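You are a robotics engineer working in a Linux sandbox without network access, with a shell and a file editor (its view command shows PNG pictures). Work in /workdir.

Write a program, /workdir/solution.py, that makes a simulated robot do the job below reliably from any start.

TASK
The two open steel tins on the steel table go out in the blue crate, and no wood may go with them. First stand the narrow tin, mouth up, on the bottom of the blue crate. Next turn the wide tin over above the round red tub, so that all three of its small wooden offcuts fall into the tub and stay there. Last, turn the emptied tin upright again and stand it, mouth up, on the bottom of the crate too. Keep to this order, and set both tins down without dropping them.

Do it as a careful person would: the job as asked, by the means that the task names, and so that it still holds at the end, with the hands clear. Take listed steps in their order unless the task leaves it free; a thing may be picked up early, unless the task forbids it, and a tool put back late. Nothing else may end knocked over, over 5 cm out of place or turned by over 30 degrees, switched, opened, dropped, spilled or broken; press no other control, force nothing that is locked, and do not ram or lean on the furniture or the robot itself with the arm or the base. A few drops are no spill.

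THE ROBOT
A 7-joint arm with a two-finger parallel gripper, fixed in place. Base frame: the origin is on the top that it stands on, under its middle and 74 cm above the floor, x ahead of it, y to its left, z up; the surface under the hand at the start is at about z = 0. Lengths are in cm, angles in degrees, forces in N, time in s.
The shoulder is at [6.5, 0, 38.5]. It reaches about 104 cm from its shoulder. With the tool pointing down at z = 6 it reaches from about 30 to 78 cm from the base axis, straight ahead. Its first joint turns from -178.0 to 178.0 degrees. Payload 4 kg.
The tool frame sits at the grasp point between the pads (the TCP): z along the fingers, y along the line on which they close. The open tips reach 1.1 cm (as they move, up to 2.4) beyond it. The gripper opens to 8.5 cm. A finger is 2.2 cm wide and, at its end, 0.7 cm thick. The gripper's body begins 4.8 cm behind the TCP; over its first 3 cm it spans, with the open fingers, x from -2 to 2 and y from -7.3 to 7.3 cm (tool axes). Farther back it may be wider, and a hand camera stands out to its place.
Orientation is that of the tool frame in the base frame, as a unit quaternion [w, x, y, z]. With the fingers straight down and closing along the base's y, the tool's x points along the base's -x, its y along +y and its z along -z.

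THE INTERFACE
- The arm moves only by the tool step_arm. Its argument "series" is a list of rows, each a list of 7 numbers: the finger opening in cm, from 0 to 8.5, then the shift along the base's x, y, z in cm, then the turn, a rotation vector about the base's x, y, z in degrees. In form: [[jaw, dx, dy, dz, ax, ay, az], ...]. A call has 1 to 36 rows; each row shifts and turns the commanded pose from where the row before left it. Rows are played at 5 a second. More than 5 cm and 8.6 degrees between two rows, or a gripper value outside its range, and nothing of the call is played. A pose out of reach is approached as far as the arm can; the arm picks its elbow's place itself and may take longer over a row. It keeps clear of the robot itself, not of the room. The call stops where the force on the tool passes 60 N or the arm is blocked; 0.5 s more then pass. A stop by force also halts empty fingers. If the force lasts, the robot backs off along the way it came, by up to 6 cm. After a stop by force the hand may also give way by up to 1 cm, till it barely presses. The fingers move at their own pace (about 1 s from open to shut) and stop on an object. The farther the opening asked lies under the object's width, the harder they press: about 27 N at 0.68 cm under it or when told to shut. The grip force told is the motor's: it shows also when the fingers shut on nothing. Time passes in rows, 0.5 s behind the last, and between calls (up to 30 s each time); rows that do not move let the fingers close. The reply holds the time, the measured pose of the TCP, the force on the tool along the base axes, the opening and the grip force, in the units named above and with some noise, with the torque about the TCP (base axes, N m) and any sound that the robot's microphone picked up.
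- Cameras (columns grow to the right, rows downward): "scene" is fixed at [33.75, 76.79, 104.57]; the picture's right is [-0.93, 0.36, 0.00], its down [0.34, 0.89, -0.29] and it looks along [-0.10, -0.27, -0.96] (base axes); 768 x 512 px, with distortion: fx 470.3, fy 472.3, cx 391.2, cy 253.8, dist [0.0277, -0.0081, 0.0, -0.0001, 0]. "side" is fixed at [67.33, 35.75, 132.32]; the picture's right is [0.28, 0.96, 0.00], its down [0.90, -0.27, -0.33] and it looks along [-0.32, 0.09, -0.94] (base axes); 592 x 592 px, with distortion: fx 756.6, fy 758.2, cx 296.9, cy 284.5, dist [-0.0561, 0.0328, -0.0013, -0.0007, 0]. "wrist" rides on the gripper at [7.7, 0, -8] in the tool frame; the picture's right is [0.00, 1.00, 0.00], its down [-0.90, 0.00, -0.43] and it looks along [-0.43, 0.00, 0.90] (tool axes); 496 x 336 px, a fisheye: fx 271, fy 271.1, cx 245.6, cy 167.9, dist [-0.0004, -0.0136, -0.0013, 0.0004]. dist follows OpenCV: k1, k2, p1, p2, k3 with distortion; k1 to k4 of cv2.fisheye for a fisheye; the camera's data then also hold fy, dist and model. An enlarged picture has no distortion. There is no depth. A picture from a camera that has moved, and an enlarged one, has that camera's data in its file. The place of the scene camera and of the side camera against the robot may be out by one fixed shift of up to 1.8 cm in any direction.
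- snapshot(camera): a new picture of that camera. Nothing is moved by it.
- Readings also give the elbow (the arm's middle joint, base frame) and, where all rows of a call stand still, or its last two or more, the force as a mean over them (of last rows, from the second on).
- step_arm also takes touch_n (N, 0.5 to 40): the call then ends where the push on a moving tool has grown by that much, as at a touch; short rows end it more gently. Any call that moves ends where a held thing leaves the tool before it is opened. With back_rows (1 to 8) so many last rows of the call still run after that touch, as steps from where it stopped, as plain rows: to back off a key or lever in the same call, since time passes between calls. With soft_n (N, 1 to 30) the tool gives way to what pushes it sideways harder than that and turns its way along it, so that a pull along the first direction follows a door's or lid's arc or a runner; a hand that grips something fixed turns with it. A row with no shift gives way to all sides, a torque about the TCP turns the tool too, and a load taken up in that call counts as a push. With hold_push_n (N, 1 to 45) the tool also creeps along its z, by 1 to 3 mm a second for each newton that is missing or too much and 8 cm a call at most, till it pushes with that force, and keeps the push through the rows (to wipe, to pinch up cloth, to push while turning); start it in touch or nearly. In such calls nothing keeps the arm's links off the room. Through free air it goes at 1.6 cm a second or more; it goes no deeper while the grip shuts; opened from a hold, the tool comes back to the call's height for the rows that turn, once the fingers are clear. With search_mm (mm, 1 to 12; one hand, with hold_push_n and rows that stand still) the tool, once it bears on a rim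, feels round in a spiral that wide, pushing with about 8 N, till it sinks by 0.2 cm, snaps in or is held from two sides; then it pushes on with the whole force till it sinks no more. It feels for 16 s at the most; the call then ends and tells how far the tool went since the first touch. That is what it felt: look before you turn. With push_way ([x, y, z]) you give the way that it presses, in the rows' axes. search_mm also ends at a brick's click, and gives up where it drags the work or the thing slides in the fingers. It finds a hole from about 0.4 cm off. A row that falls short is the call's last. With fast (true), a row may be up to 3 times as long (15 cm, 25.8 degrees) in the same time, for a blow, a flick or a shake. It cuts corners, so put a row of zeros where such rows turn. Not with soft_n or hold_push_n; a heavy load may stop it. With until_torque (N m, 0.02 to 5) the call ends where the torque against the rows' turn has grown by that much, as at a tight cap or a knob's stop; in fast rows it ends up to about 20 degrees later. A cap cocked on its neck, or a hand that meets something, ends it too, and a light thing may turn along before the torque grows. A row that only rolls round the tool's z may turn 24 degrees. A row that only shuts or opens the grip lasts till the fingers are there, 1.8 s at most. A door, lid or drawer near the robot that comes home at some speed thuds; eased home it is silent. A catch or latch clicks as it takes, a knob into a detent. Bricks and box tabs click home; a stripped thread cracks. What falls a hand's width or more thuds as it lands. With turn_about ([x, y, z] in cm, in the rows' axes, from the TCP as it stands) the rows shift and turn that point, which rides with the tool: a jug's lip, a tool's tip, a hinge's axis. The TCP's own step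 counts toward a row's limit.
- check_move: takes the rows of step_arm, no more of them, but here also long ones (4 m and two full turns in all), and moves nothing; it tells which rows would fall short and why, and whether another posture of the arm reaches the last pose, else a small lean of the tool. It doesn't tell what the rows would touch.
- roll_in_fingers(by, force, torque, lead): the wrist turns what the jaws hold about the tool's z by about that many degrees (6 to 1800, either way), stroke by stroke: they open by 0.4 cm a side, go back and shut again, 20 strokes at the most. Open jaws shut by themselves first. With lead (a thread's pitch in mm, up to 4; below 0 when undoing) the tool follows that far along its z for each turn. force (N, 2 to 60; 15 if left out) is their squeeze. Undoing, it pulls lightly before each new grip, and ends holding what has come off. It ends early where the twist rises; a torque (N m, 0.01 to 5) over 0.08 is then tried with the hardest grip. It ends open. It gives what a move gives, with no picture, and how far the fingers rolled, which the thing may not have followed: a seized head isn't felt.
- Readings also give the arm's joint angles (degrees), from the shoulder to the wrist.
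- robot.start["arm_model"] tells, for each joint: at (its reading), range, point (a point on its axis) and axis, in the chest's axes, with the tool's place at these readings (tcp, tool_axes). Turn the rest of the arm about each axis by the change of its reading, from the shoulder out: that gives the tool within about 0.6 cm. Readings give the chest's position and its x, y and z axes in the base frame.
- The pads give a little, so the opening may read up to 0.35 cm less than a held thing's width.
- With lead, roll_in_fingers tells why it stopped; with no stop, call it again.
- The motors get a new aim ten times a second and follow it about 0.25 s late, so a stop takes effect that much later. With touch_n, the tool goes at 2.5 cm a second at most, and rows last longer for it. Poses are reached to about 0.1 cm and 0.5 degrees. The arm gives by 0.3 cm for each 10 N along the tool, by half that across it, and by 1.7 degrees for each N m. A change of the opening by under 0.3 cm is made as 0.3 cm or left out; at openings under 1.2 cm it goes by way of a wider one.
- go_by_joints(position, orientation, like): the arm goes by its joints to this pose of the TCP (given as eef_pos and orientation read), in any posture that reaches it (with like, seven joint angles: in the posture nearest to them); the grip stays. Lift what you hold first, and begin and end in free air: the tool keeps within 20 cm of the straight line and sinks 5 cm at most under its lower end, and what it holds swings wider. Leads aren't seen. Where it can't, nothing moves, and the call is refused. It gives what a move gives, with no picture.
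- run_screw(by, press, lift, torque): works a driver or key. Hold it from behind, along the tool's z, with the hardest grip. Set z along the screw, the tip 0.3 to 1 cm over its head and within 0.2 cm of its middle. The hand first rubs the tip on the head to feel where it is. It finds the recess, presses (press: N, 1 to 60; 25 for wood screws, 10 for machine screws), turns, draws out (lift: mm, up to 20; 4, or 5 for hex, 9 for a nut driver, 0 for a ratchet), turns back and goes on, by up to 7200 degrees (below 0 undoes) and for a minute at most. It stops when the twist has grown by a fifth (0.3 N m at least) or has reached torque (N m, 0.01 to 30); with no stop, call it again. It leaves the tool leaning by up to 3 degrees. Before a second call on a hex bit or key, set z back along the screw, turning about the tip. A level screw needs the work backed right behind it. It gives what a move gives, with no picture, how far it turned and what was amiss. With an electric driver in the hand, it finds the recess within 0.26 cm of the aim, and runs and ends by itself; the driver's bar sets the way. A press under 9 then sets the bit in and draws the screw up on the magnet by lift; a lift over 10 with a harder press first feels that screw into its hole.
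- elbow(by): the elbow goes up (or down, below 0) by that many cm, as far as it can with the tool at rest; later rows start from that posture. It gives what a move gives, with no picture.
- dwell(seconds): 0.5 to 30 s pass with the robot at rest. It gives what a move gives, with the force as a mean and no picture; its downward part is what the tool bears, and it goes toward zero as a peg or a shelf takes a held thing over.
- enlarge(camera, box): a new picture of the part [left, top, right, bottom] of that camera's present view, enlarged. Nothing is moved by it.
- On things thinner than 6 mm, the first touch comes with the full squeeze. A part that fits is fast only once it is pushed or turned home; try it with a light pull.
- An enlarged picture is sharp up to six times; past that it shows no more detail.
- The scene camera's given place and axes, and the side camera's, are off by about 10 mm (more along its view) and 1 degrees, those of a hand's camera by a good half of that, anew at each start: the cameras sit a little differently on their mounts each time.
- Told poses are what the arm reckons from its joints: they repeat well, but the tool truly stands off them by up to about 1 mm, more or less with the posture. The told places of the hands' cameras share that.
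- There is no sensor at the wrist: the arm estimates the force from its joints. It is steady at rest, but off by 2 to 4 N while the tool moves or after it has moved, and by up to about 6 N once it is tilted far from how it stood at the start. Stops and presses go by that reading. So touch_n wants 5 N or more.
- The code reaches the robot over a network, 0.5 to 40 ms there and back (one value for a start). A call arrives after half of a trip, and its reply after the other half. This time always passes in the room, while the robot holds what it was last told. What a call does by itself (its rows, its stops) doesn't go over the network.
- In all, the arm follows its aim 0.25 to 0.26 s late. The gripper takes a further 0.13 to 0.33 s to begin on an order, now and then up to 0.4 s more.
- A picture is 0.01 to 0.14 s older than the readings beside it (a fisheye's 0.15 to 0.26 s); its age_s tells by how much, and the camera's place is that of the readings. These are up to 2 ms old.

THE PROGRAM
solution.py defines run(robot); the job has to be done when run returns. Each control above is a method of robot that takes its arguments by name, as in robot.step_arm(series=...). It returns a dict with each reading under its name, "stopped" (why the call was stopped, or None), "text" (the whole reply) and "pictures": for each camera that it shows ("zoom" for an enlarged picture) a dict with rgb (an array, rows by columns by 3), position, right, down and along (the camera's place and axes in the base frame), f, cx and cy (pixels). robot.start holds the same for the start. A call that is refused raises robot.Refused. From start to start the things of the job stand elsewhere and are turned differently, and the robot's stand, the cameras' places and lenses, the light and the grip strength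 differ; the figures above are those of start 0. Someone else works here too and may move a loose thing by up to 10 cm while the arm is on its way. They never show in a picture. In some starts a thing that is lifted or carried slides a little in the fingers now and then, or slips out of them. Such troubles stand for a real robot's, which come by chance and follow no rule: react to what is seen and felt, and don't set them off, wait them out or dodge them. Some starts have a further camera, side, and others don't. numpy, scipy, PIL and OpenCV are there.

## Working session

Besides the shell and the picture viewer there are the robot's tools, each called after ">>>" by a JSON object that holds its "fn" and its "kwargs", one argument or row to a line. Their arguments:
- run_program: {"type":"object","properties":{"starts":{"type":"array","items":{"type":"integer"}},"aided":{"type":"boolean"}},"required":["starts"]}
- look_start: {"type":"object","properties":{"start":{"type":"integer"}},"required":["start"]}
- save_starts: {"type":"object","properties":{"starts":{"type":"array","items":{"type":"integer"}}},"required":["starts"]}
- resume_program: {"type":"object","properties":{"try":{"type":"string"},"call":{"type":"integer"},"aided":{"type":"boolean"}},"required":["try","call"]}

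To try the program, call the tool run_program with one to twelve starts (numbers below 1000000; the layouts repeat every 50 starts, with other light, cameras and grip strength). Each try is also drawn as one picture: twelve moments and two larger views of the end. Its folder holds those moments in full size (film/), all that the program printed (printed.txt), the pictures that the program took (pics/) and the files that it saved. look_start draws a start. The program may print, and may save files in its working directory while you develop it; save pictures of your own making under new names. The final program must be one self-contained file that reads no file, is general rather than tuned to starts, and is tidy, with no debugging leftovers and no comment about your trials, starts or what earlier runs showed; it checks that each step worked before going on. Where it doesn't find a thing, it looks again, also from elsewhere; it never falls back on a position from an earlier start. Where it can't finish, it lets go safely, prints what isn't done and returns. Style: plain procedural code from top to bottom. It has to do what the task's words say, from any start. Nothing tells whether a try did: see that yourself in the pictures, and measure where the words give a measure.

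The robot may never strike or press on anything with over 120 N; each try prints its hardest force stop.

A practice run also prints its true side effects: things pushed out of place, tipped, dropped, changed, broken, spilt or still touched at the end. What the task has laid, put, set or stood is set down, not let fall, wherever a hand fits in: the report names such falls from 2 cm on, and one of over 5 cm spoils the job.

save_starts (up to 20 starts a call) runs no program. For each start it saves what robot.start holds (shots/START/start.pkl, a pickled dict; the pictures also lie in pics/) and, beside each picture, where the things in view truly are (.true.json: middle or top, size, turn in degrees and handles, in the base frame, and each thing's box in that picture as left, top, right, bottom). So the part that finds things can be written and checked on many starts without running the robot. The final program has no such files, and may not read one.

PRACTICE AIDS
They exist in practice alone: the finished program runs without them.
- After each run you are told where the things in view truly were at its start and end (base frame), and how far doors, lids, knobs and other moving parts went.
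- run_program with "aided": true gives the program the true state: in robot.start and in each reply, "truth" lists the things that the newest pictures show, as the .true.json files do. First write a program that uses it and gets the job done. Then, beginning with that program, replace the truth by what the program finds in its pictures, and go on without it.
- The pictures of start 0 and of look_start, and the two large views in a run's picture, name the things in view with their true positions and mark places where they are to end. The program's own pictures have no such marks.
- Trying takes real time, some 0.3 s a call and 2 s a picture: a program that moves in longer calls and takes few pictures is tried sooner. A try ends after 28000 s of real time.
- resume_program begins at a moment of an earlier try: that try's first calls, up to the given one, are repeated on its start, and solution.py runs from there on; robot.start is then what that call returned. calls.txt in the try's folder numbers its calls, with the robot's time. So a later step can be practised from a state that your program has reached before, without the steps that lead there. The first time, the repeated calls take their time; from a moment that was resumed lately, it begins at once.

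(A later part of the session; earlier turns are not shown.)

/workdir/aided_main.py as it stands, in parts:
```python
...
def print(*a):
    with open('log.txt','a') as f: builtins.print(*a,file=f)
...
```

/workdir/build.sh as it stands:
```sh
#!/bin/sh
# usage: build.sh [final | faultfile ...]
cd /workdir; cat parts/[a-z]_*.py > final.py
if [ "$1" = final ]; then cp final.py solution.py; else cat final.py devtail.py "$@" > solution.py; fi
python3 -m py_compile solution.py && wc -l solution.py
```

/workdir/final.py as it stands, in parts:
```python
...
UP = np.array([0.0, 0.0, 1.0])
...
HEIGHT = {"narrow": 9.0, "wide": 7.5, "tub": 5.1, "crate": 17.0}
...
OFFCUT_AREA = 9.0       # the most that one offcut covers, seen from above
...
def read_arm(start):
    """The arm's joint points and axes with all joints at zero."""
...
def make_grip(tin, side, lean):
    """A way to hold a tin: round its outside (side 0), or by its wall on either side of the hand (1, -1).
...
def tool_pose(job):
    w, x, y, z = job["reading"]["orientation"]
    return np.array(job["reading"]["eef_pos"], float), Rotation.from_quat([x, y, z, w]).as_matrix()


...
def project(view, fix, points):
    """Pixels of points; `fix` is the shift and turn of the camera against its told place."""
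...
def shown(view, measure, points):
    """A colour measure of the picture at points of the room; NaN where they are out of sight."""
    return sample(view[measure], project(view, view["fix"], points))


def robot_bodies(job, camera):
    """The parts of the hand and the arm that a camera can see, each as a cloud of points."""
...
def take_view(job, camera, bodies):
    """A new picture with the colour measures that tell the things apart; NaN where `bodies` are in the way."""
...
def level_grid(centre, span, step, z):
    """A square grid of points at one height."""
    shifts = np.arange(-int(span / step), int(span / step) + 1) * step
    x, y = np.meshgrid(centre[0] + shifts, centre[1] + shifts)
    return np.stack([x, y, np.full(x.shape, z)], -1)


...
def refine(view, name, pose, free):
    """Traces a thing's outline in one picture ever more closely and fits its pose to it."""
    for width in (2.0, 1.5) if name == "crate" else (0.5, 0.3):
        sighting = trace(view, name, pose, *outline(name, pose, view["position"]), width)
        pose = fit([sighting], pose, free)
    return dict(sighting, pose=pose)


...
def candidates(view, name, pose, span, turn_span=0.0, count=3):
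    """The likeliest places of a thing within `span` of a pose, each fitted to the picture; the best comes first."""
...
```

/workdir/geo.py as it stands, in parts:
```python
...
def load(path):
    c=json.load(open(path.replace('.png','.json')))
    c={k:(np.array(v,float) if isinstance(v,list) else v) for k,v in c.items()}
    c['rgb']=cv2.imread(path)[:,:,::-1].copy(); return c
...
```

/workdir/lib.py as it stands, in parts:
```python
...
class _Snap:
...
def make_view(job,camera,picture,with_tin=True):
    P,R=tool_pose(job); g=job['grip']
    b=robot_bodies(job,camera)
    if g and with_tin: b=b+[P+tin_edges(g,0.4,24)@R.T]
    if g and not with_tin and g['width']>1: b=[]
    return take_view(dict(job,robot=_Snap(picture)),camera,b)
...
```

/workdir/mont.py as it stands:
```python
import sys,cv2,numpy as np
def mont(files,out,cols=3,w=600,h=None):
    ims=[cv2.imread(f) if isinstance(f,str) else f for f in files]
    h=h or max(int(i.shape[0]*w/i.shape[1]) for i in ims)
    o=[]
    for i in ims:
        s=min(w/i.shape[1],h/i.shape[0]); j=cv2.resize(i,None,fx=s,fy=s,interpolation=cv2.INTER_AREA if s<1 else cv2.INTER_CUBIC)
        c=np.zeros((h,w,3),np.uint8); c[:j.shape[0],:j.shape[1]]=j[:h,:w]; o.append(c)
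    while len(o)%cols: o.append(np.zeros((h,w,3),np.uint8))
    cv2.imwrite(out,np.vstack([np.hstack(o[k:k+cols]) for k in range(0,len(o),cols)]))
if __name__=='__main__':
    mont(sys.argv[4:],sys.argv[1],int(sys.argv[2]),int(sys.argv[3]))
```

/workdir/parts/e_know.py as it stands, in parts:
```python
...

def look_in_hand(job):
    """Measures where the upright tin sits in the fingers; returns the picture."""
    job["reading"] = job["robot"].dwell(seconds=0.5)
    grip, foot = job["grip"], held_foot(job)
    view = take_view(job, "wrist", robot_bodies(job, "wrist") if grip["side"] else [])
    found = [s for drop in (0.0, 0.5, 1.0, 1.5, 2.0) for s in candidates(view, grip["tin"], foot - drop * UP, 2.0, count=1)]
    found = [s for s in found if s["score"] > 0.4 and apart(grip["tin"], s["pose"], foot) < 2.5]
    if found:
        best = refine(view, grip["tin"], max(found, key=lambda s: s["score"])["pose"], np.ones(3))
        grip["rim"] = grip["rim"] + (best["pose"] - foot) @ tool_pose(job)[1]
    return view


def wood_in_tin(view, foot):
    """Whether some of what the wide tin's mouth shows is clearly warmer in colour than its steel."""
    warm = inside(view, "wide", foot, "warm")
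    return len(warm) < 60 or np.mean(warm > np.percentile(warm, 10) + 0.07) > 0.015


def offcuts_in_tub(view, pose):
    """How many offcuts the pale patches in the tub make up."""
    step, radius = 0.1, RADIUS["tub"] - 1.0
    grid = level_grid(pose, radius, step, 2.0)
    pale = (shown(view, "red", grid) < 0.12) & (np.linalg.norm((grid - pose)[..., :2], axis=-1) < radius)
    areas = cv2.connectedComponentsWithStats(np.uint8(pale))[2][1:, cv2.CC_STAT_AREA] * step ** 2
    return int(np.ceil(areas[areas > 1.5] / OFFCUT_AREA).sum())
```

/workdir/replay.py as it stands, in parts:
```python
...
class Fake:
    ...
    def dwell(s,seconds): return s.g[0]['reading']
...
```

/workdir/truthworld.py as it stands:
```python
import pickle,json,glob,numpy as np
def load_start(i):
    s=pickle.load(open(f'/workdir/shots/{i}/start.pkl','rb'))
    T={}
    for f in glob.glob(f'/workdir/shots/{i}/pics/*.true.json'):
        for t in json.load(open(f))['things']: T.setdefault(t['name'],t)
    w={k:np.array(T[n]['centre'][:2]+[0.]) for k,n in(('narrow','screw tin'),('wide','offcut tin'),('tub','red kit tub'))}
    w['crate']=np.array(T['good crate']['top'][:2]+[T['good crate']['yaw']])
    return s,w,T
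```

```bash
cd /workdir && sed -n '/FAULT late9_wide/,/place/p' runs/020_start113/log.txt | cut -c1-190; cat > tubt.py <<'EOF'
from lib import *
ims=[]
for d in sorted(sum([glob.glob(a) for a in sys.argv[1:]],[])):
    L=pickle.load(open(d+'/log.pkl','rb'))
    job={'arm':read_arm(L['start']),'fix':L['fix'],'grip':None}
    for s in L['shots']:
        if s['poured'] and s['camera']=='wrist' and not s['grip'] and abs(s['reading']['eef_pos'][2]-20)<1:
            job['reading']=s['reading']
            v=make_view(job,s['camera'],s['picture'])
            S=candidates(v,'tub',s['world']['tub'],3)
            pose=S[0]['pose']
            grid=level_grid(pose,5.2,0.1,2.0)
            pale=(shown(v,'red',grid)<0.12)&(np.linalg.norm((grid-pose)[...,:2],axis=-1)<5.2)
            a=cv2.connectedComponentsWithStats(np.uint8(pale))[2][1:,4]*.01
            print(d,a[a>.5],offcuts_in_tub(v,pose))
            g=level_grid(pose,7.5,0.1,2.0); px=project(v,v['fix'],g).astype(np.float32)
            ims.append(cv2.remap(v['rgb'],px,None,cv2.INTER_LINEAR))
while len(ims)%10: ims.append(ims[0]*0)
cv2.imwrite('/tmp/p.png',np.vstack([np.hstack(ims[i:i+10]) for i in range(0,len(ims),10)])[...,::-1])
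EOF
python3 tubt.py 'runs/01[79]_*' 'runs/020_*'
```

```text
  !!!! FAULT late9_wide
  >114 step_ t150 n4 [59.7 18.9 13.4] [-10  59 -16  82 -34  51 122] F [ 0  0 -1] o 3.32  
  >115 step_ t153 n15 [59.7 18.9  7.4] [-10  66 -17  81 -34  46 125] F [0 1 0] o 3.32  
  >116 step_ t155 n3 [59.7 18.8  7.6] [-10  66 -17  80 -34  47 124] F [0 0 1] o 0.76  
  >117 step_ t156 n4 [59.7 18.9 11.4] [-10  61 -17  82 -33  49 122] F [ 1  1 -2] o 0.71  
  look_in_hand 0.0s [ 0.64 -4.8   0.02] wood False
 pour
  >120 step_ t160 n11 [64.7  1.4 17.1] [-29  49 -19 101 -59  26 118] F [ 0  0 -2] o 0.71  
  look 0.5s moved 0.0 | cr sc 1.00/0.8 [44.1, 42.2, 1.2] | tu sc 0.47/0.6 [70.5, -2.4, 0.0] | na sc 0.74/1.0 [33.9, 47.0, 1.2]
  look_in_hand 0.1s [ 0.77 -3.59 -3.86] wood False
 pour
  >127 step_ t164 n2 [65.6  0.5 18. ] [-28  48 -17  98 -56  29 115] F [-2  0 -3] o 0.71  
  look 0.5s moved 0.0 | cr sc 1.00/0.8 [44.1, 42.2, 1.2] | na sc 0.74/1.0 [33.9, 47.0, 1.2]
  look_in_hand 0.1s [ 0.93 -4.01 -7.  ] wood False
 pour
  >134 step_ t169 n4 [65.6  0.5 30. ] [-24  35 -10  94 -47  43  97] F [-1  0 -3] o 0.71  
  >135 elbow t170 n0 [65.6  0.5 30. ] [-24  35 -10  94 -47  43  97] F [-1 -1 -2] o 0.71  
  >136 step_ t172 n9 [60.2 20.4 30. ] [ -9  35 -16  94 -42  44  98] F [ 0 -1 -2] o 0.71  
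  set_down
   >137 step_ t178 n27 [60.3 20.2 17.1] [-13  50 -22  99 -48  28 114] F [ 0 -3  0] o 0.71  
   >138 step_ t185 n31 [60.3 20.4 12.4] [-14  56 -25  99 -50  23 120] F [ 0  2 -2] o 0.67  
   >139 step_ t187 n3 [60.3 20.4 12.4] [-14  56 -25  99 -50  23 120] F [ 0  1 -1] o 3.32  
   >140 step_ t189 n8 [60.2 20.4 19.5] [-12  47 -21  99 -47  30 110] F [ 1  0 -2] o 3.32  
 find wide
  >141 step_ t190 n4 [60.3 20.4 30. ] [ -8  35 -16  94 -42  44  98] F [ 0  1 -2] o 3.32  
  look 0.7s moved 5.9 | cr sc 1.00/0.8 [44.1, 42.2, 1.2] | tu si 0.79/0.5 [70.5, -2.4, 0.0] | na wr 0.76/1.0 [33.8, 47.1, 1.2] | wi wr 0.68/0.5 [59.0, 22.3, 0.0]
 pick wide
  >146 elbow t193 n0 [60.3 20.4 30. ] [ -8  35 -16  94 -42  44  98] F [ 0  0 -2] o 3.32  
  plan_errand 1.2s lean 40 open 3.3 slack 2.1
  >147 step_ t196 n6 [54.2 21.1 30.1] [-11  38 -20  89 -33  59 110] F [1 0 0] o 3.32  
  look 0.7s moved 0.1 | cr sc 1.00/0.8 [44.1, 42.2, 1.2] | tu sc 0.64/1.0 [70.5, -2.4, 0.0] | na wr 0.76/1.0 [33.9, 47.1, 1.2] | wi wr 0.70/0.5 [59.1, 22.3, 0.0]
  >152 step_ t200 n6 [54.4 21.2 14. ] [-11  55 -20  94 -36  42 124] F [0 0 0] o 3.32  
  look 0.7s moved 0.1 | cr sc 1.00/0.8 [44.1, 42.2, 1.2] | tu si 0.88/0.6 [70.5, -2.4, 0.0] | na sc 0.73/1.0 [33.9, 47.1, 1.2] | wi wr 0.85/0.8 [59.1, 22.2, 0.0]
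  >157 step_ t202 n1 [54.4 21.  13.4] [-11  56 -20  94 -36  42 124] F [-1  2  0] o 3.32  
  >158 step_ t206 n15 [54.4 21.   7.4] [-12  63 -21  92 -36  37 128] F [1 1 0] o 3.32  
  >159 step_ t207 n3 [54.4 21.   7.4] [-12  63 -22  93 -36  37 128] F [1 1 1] o 0.71  
  >160 step_ t209 n5 [54.4 21.  11.5] [-12  58 -21  94 -35  40 125] F [ 1  1 -2] o 0.67  
  look_in_hand 0.1s [ 0.27 -4.51 -0.23] wood True
 pour
  >163 step_ t213 n11 [65.3  1.5 17. ] [-28  49 -19 100 -57  26 116] F [-1  2 -3] o 0.67  
  look 0.5s moved 0.0 | cr sc 1.00/0.8 [44.1, 42.2, 1.2] | tu sc 0.49/0.5 [70.5, -2.4, 0.0] | na sc 0.74/1.0 [33.9, 47.1, 1.2]
  look_in_hand 0.1s [ 0.24 -4.53 -0.24] wood True
  >170 step_ t220 n15 [72.6  2.3 17.8] [-25  57 -11  90 -80  41  35] F [-1  0 -3] o 0.67  
  look 0.5s moved 0.2 | cr sc 0.99/0.8 [44.1, 42.2, 1.2] | tu wr 0.64/0.4 [70.3, -2.5, 0.0] | na sc 0.74/1.0 [33.9, 47.1, 1.2]
  >175 step_ t225 n17 [72.4 -7.6 19.9] [-44  96 -26  62 -84  88 -11] F [-2  2 -3] o 0.67  
  >177 step_ t233 n30 [65.2  1.5 18. ] [-28  48 -19  99 -55  27 114] F [ 1  1 -2] o 0.67  
  look_in_hand 0.1s [ 0.24 -4.51 -0.16] wood False
 place
runs/017_start100 [ 8.6  16.62] 3
runs/017_start1031 [ 3.93 12.98] 3
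runs/017_start151 [ 8.23 14.81] 3
runs/017_start222 [16.93  7.98] 3
runs/017_start238 [25.6] 3
runs/017_start252 [7.44 6.38 7.95] 3
runs/017_start339 [12.67  9.07] 4
runs/017_start353 [17.75  8.1 ] 3
runs/017_start454 [ 7.82 14.93] 3
runs/017_start555 [3.75 6.59 8.2 ] 3
runs/017_start656 [24.38] 3
runs/017_start757 [4.25 8.38 8.33] 3
runs/019_start109 [14.66  7.78] 3
runs/019_start110 [7.41 8.46 8.52] 3
runs/019_start111 [8.78 8.21 6.85] 3
runs/019_start112 [ 4.49 14.79] 3
runs/019_start114 [ 8.69 11.54] 3
runs/019_start116 [6.35 7.07 5.88] 3
runs/020_start109 [12.18  6.2 ] 3
runs/020_start113 [11.81  8.04] 3
runs/020_start165 [19.58] 3
runs/020_start169 [ 7.98 13.83] 3
runs/020_start174 [8.38 7.08 7.37] 3
runs/020_start178 [7.62 8.5  8.13] 3
runs/020_start180 [ 7.06 16.74] 3
runs/020_start181 [8.68 7.25 7.5 ] 3
runs/020_start185 [17.73] 2
runs/020_start185 [17.63] 2
runs/020_start219 [ 6.79 14.46] 3
runs/020_start225 [ 8.2  13.05] 3
runs/020_start226 [17.42  8.45] 3
```

View /tmp/p.png

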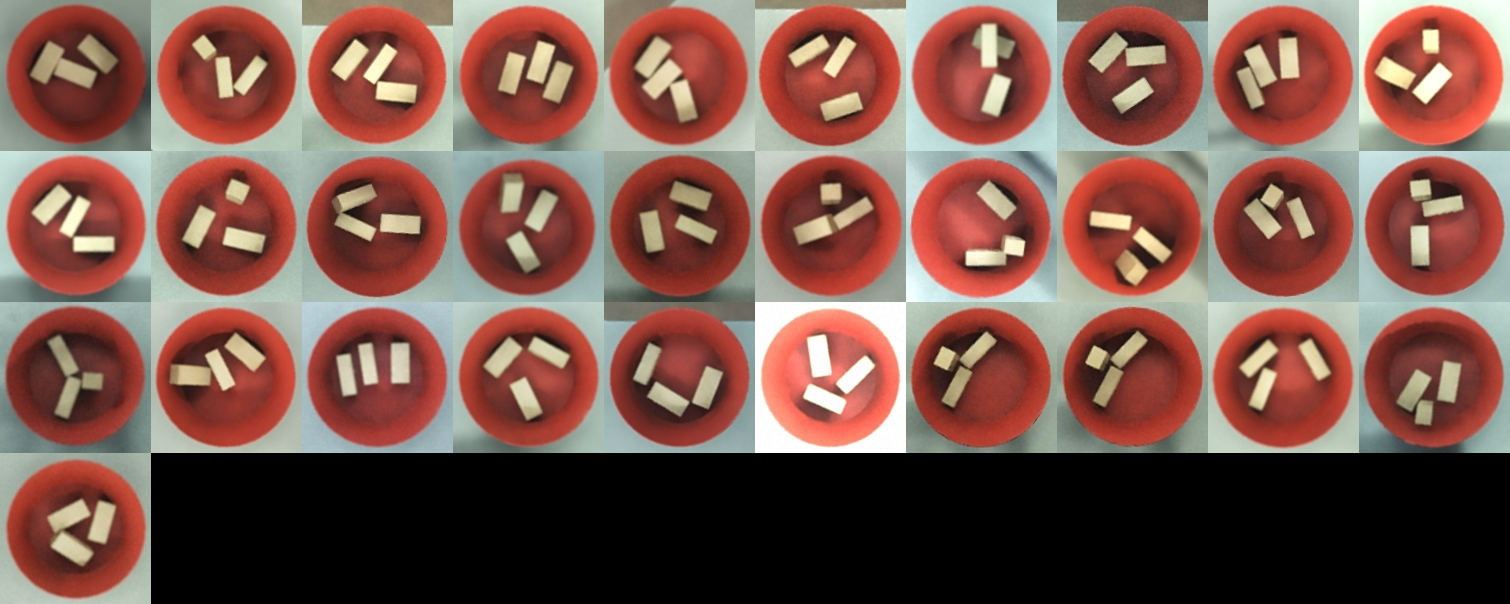

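```bash
cd /workdir && python3 - <<'EOF'
p='parts/e_know.py'; s=open(p).read()
old=s[s.index('def look_in_hand(job):'):s.index('def wood_in_tin')]
new='''def seat_in_hand(job, view, grip):
    """The grip with the tin where the picture shows it, if that is near its planned seat; else None."""
    P, R = tool_pose(job)
    foot = P + R @ grip["rim"] - UP * HEIGHT[grip["tin"]]
    found = [s for drop in (0.0, 0.5, 1.0, 1.5, 2.0) for s in candidates(view, grip["tin"], foot - drop * UP, 2.0, count=1)]
    best = max(found, key=lambda sighting: sighting["score"], default=None)
    if not best or best["score"] < 0.4:
        return None
    shift = refine(view, grip["tin"], best["pose"], np.ones(3))["pose"] - foot
    return dict(grip, rim=grip["rim"] + shift @ R) if np.linalg.norm(shift) < 3.0 else None


def look_in_hand(job):
    """Measures where the upright tin sits in the fingers, and on which side of them; returns the picture."""
    job["reading"] = job["robot"].dwell(seconds=0.5)
    grip = job["grip"]
    view = take_view(job, "wrist", robot_bodies(job, "wrist") if grip["side"] else [])
    planned, mirrored = (make_grip(grip["tin"], side, grip["lean"]) for side in (grip["side"], -grip["side"]))
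    job["grip"] = seat_in_hand(job, view, planned) or seat_in_hand(job, view, mirrored) or grip
    return view


'''
s=s.replace(old,new)
old=s[s.index('    areas = cv2.connectedComponentsWithStats(np.uint8(pale))'):]
new='''    parted = cv2.morphologyEx(np.uint8(pale), cv2.MORPH_OPEN, cv2.getStructuringElement(cv2.MORPH_ELLIPSE, (13, 13)))
    areas = [cv2.connectedComponentsWithStats(mask)[2][1:, cv2.CC_STAT_AREA] * step ** 2 for mask in (np.uint8(pale), parted)]
    return max(int(np.ceil(each[each > 1.5] / OFFCUT_AREA).sum()) for each in areas)
'''
s=s.replace(old,new)
open(p,'w').write(s)
EOF
cat > handt2.py <<'EOF'
from lib import *
for d in sorted(sum([glob.glob(a) for a in sys.argv[1:]],[])):
    L=pickle.load(open(d+'/log.pkl','rb')); o=[]
    for s in L['shots']:
        if s['with_tin']: continue
        g=s['grip']; job={'arm':read_arm(L['start']),'fix':L['fix'],'grip':g,'reading':s['reading']}
        v=take_view(dict(job,robot=lib._Snap(s['picture'])) if 0 else dict(job,robot=type('S',(),{'snapshot':lambda self,camera:{'pictures':{camera:s['picture']}}})()),'wrist',robot_bodies(job,'wrist') if g['side'] else [])
        r=[]
        for side in ([g['side'],-g['side']] if g['side'] else [0]):
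            p=make_grip(g['tin'],side,g['lean']); q=seat_in_hand(job,v,p)
            r.append('-' if not q else '%.1f'%np.linalg.norm(q['rim']-p['rim']))
        o.append('/'.join(r))
    print(d[5:].ljust(16),*o,flush=True)
EOF
export OMP_NUM_THREADS=1 OPENBLAS_NUM_THREADS=1; python3 handt2.py 'runs/01[7-9]_*' 'runs/020_*' > /tmp/a.txt & python3 tubt.py 'runs/01[5-9]_*' 'runs/020_*' | awk '{printf "%s ", $NF}'; wait; echo; cat /tmp/a.txt
```

```text
4 3 3 3 3 4 3 3 3 3 3 3 3 3 3 3 3 3 3 3 3 3 3 3 3 3 3 3 3 3 4 3 3 3 3 3 3 3 3 3 3 3 3 3 3 3 3 3 3 3 3 3 2 3 3 3 
017_start100     0.2 0.5 0.5/- 0.5/- 0.5/- 0.4/-
017_start1031    0.2 0.3 0.4/- 0.4/- 0.4/- 0.6/-
017_start151     0.2 0.1 0.4/- 0.6/- 0.6/- 0.6/-
017_start222     0.2 0.2 0.7/- 0.7/- 0.7/- 0.5/-
017_start238     0.2 0.2 0.3/- 0.4/- 0.4/- 0.3/-
017_start252     0.3 0.5 0.5/- 0.4/- 0.4/- 0.5/-
017_start339     0.1 0.2 0.2/- 0.3/- 0.4/- 0.4/-
017_start353     0.2/- 0.5/- 0.5/- 0.5/- 0.5/- 0.6/-
017_start454     0.4/- 0.3/- 0.4/- 0.5/- 0.5/- 0.5/-
017_start555     0.4 0.4 0.4/- 0.5/- 0.4/- 0.4/-
017_start656     0.2 0.3 0.5/- 0.5/- 0.5/- 0.4/-
017_start757     0.2 0.2 0.4/- 0.4/- 0.4/- 0.4/-
018_start108     2.1 2.1 2.0/- 3.0/- 2.9/- 2.7/- 2.2/-
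019_start109     0.1 0.3 0.4/- 0.4/- 0.4/- 0.5/-
019_start110     0.7/- 0.8/- 0.9/- 1.0/- 1.0/- 1.0/- 1.0/- 0.8/- 1.0/-
019_start111     0.5 0.5 0.5/- 0.6/- 0.5/- 0.7/-
019_start112     0.4 0.5 0.5/- 0.5/- 0.5/- 0.5/- 0.5/-
019_start113    
019_start114     0.2 0.2 0.2 0.2 0.3/- 0.4/- 0.3/- 0.5/- 0.5/- 0.6/-
019_start115     0.2 0.2 0.5/-
019_start116     0.2 0.1 0.5/- 0.5/- 0.4/- 0.5/- 0.5/-
020_start109     0.1 0.2 0.6/- 0.6/- 0.6/- 0.6/-
020_start113     0.1 0.4 -/0.5 -/0.5 -/0.5 0.5/- 0.5/- 0.5/- 0.6/-
020_start165     0.1 0.2 0.5/- 0.4/- 0.4/- 0.4/- 0.5/-
020_start169     0.2 0.2 0.5/- 0.5/- 0.5/- 0.5/- 0.5/-
020_start174     0.1 0.1 0.3/- 0.4/- 0.4/- 0.6/-
020_start178     0.1 0.2 0.4/- 0.4/- 0.4/- 0.5/-
020_start180     0.1 0.2 0.5/- 0.6/- 0.6/- 0.6/-
020_start181     0.4 0.6 0.5/- 0.4/- 0.4/- 0.5/-
020_start185     0.2 0.4 0.5/- 0.3/- 0.5/- 0.5/-
020_start219     0.3 0.3 0.2/- 0.2/- 0.2/- 0.2/-
020_start225     0.2 0.3 0.3/- 0.2/- 0.3/- 0.3/-
020_start226     0.1 0.2 0.3/- 0.4/- 0.4/- 0.4/- 0.4/-
```

```bash
cd /workdir && cut -c1-200 runs/018_start108/log.txt | sed -n '/calibrate/,$p' | grep -v "^ *look [0-9]" | head -80
```

```text
  calibrate 0.3s True n20 {'scene': [-1.2, 1.0, -1.3, 0.8, 0.3, 1.1], 'wrist': [0.0, 0.4, 0.4, 0.4, -0.3, 0.5], 'side': [2.3, 0.8, -0.3, 0.2, -0.6, 1.0]}
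  note_panel 0.5s (np.True_, array([100.46,  34.13,   0.19]))
 find narrow
 pick narrow
  >52 elbow t74 n0 [72.3 41.2 33. ] [ 25  53   0  44 -20  59  42] F [1 0 1] o 8.51  
  plan_errand 0.1s lean 45 open 8.5 slack 3.0
  >53 step_ t75 n6 [79.5 51.3 30. ] [ 31  63   2  38 -23  38  30] F [ 0 -1 -1] o 8.51  
  >58 step_ t79 n6 [79.4 51.2 13.4] [ 29  75  -5  43 -24  21  39] F [-1 -1  2] o 8.51  
  >63 step_ t81 n1 [79.4 51.3 12.8] [ 29  75  -6  42 -24  21  40] F [-1  0  0] o 8.51  
  >64 step_ t85 n15 [79.5 51.3  6.8] [ 28  82  -8  40 -24  18  41] F [-1 -1  1] o 8.51  
  >65 step_ t87 n3 [79.5 51.3  6.8] [ 28  82  -8  40 -24  18  41] F [-1 -1  1] o 6.92  
  !!!! FAULT slip2_narrow
  >66 step_ t88 n2 [79.4 51.3  8.8] [ 28  79  -7  41 -24  18  40] F [ 2  0 -2] o 6.92  
  >67 step_ t90 n4 [79.4 51.3  8.8] [ 28  79  -7  41 -24  18  40] F [-1 -2  0] o 8.51  
  >68 step_ t92 n5 [79.4 51.3  8.8] [ 28  79  -8  41 -24  18  40] F [ 0 -2  1] o 6.92  
  look_in_hand 0.1s [0.4  0.01 0.17] wood False
 place
  >71 step_ t99 n27 [32.8 44.5 30. ] [ 19  54 -39  70 -12  79 111] F [ 1  0 -1] o 6.92  
  look_in_hand 0.1s [ 0.43 -0.01  0.18] wood False
  set_down
   >78 step_ t106 n18 [32.7 44.6 21. ] [ 19  61 -38  73  -9  70 116] F [ 0 -1  2] o 6.92  
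   >79 step_ t110 n17 [32.8 44.6 12.5] [ 20  70 -36  73  -7  64 119] F [ 1 -1  1] o 6.92  
   >80 step_ t114 n31 [32.8 44.6 10. ] [ 20  72 -36  72  -6  62 120] F [ 0 -1  2] o 6.92 STOP stopped in row 21: the force on the tool changed by as much as was asked; the commanded po 
   >81 step_ t116 n3 [32.8 44.6 10. ] [ 20  72 -36  72  -6  62 120] F [0 0 2] o 8.51  
   >82 step_ t118 n6 [32.8 44.6 15. ] [ 20  67 -37  74  -7  66 118] F [ 1 -2 -1] o 8.51  
  >83 step_ t119 n5 [32.9 44.6 30. ] [ 18  54 -41  69 -10  79 109] F [ 0  0 -1] o 8.51  
 find narrow
 find wide
 pick wide
  >92 elbow t124 n0 [32.8 44.6 30. ] [ 28  50 -19  70 -26  83 121] F [0 0 1] o 8.51  
  plan_errand 2.4s lean 40 open 3.3 slack 2.1
  >93 step_ t131 n14 [47.2 13.5 30. ] [ -4  45 -11  73 -18  93 142] F [1 0 0] o 3.29  
  >98 step_ t134 n6 [47.2 13.5 14. ] [ -4  59 -10  78 -16  76 149] F [ 2 -2  2] o 3.29  
  >103 step_ t137 n1 [47.3 13.4 13.5] [ -4  60 -10  78 -16  75 149] F [ 1 -1  2] o 3.29  
  >104 step_ t140 n15 [47.2 13.4  7.5] [ -3  66  -9  77 -16  71 151] F [ 1 -1  3] o 3.29  
  >105 step_ t142 n3 [47.3 13.4  7.5] [ -4  66  -9  77 -16  71 151] F [ 1 -1  4] o 0.78  
  !!!! FAULT slip2_wide
  >106 step_ t143 n3 [47.2 13.4  9.5] [ -4  64 -10  77 -16  72 150] F [ 0 -1 -1] o 0.7  
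  >107 step_ t145 n4 [47.2 13.4  9.5] [ -4  64 -10  77 -16  72 150] F [0 0 0] o 3.33  
  >108 step_ t147 n5 [47.2 13.4  9.5] [ -4  64 -10  77 -16  72 150] F [ 0  0 -1] o 0.37  
  look_in_hand 0.1s [ 0.31 -4.82 -1.91] wood True
 pour
  >111 step_ t152 n15 [34.2 -5.3 17. ] [-49  39  -3 127 -45  47 162] F [0 0 1] o 0.37  
  look_in_hand 0.1s [ 0.26 -4.55 -2.92] wood True
 pour
  >118 step_ t156 n2 [34.4 -5.3 17.2] [-49  38  -3 127 -45  47 162] F [1 0 0] o 0.37  
  look_in_hand 0.1s [ 0.22 -4.5  -2.82] wood True
  >125 step_ t165 n28 [43.2 -4.3 18.7] [-46  45   4 136 -88  58  81] F [-1  0  1] o 0.37  
  >130 step_ t171 n20 [ 41.  -12.8  19.9] [-75  91  -6 108 -66  98  28] F [ 2 -3 -2] o 0.37  
  >132 step_ t180 n36 [37.3 -1.5 21.4] [-46  32  -4 134 -59  48 118] F [ 2 -3  0] o 0.37  
  >133 step_ t183 n11 [34.4 -5.2 18.1] [-53  38 -10 126 -40  46 156] F [-1  1  2] o 0.37  
  look_in_hand 0.1s [ 0.17 -4.54 -2.59] wood False
 place
  >136 step_ t190 n26 [42.9 43.3 30. ] [ 15  43 -25  82 -28  58 102] F [ 0 -1  1] o 0.37  
  look_in_hand 0.1s [ 0.21 -4.45 -2.18] wood False
  set_down
   >143 step_ t196 n17 [42.8 43.2 21.7] [ 14  50 -26  86 -28  49 108] F [ 1 -2  1] o 0.37  
   >144 step_ t200 n17 [42.8 43.2 13.4] [ 15  59 -25  87 -28  41 114] F [ 0 -2  1] o 0.37  
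   >145 step_ t205 n30 [42.9 43.2 10.7] [ 14  62 -26  87 -28  39 116] F [0 1 2] o 0.37 STOP stopped in row 21: the force on the tool changed by as much as was asked; the commanded po 
   >146 step_ t207 n3 [42.9 43.2 10.7] [ 14  62 -26  87 -28  39 116] F [0 1 1] o 3.29  
   >147 step_ t208 n6 [42.8 43.2 15.9] [ 14  56 -26  87 -27  43 112] F [0 0 0] o 3.29  
  >148 step_ t210 n5 [42.9 43.2 30. ] [ 14  43 -26  82 -27  58 102] F [1 0 1] o 3.29  
 find wide
 count_offcuts
  find tub
  >157 step_ t220 n25 [ 40.2 -11.6  19.9] [-33  29  -4 115 -17  43 127] F [2 1 2] o 8.51  
  offcuts_in_tub 0.0s 3
 >162 step_ t227 n26 [46.5 37.  32.9] [ 24  36 -18  74  -4  70  83] F [ 0 -2  3] o 8.51  
 find narrow
 find wide
```

```bash
cd /workdir && sed -i 's/for drop in (0.0, 0.5, 1.0, 1.5, 2.0) for s/for drop in np.arange(6) * 0.5 for s/; s/np.linalg.norm(shift) < 3.0 else/np.linalg.norm(shift) < 3.5 else/' parts/e_know.py && python3 handt2.py 'runs/018_*' 'runs/020_start113' && cat > faults.txt <<'EOF'
163:late9_wide
90017:noside
90020:noside
90023:noside
90027:noside
*:
EOF
./build.sh f_fault.py
```

```text
018_start108     2.1 2.1 2.0/- 3.0/- 2.9/- 2.7/- 2.2/-
020_start113     0.1 0.4 -/0.5 3.4/0.5 -/0.5 0.5/- 0.5/- 0.5/- 0.6/-
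1294 solution.py
```

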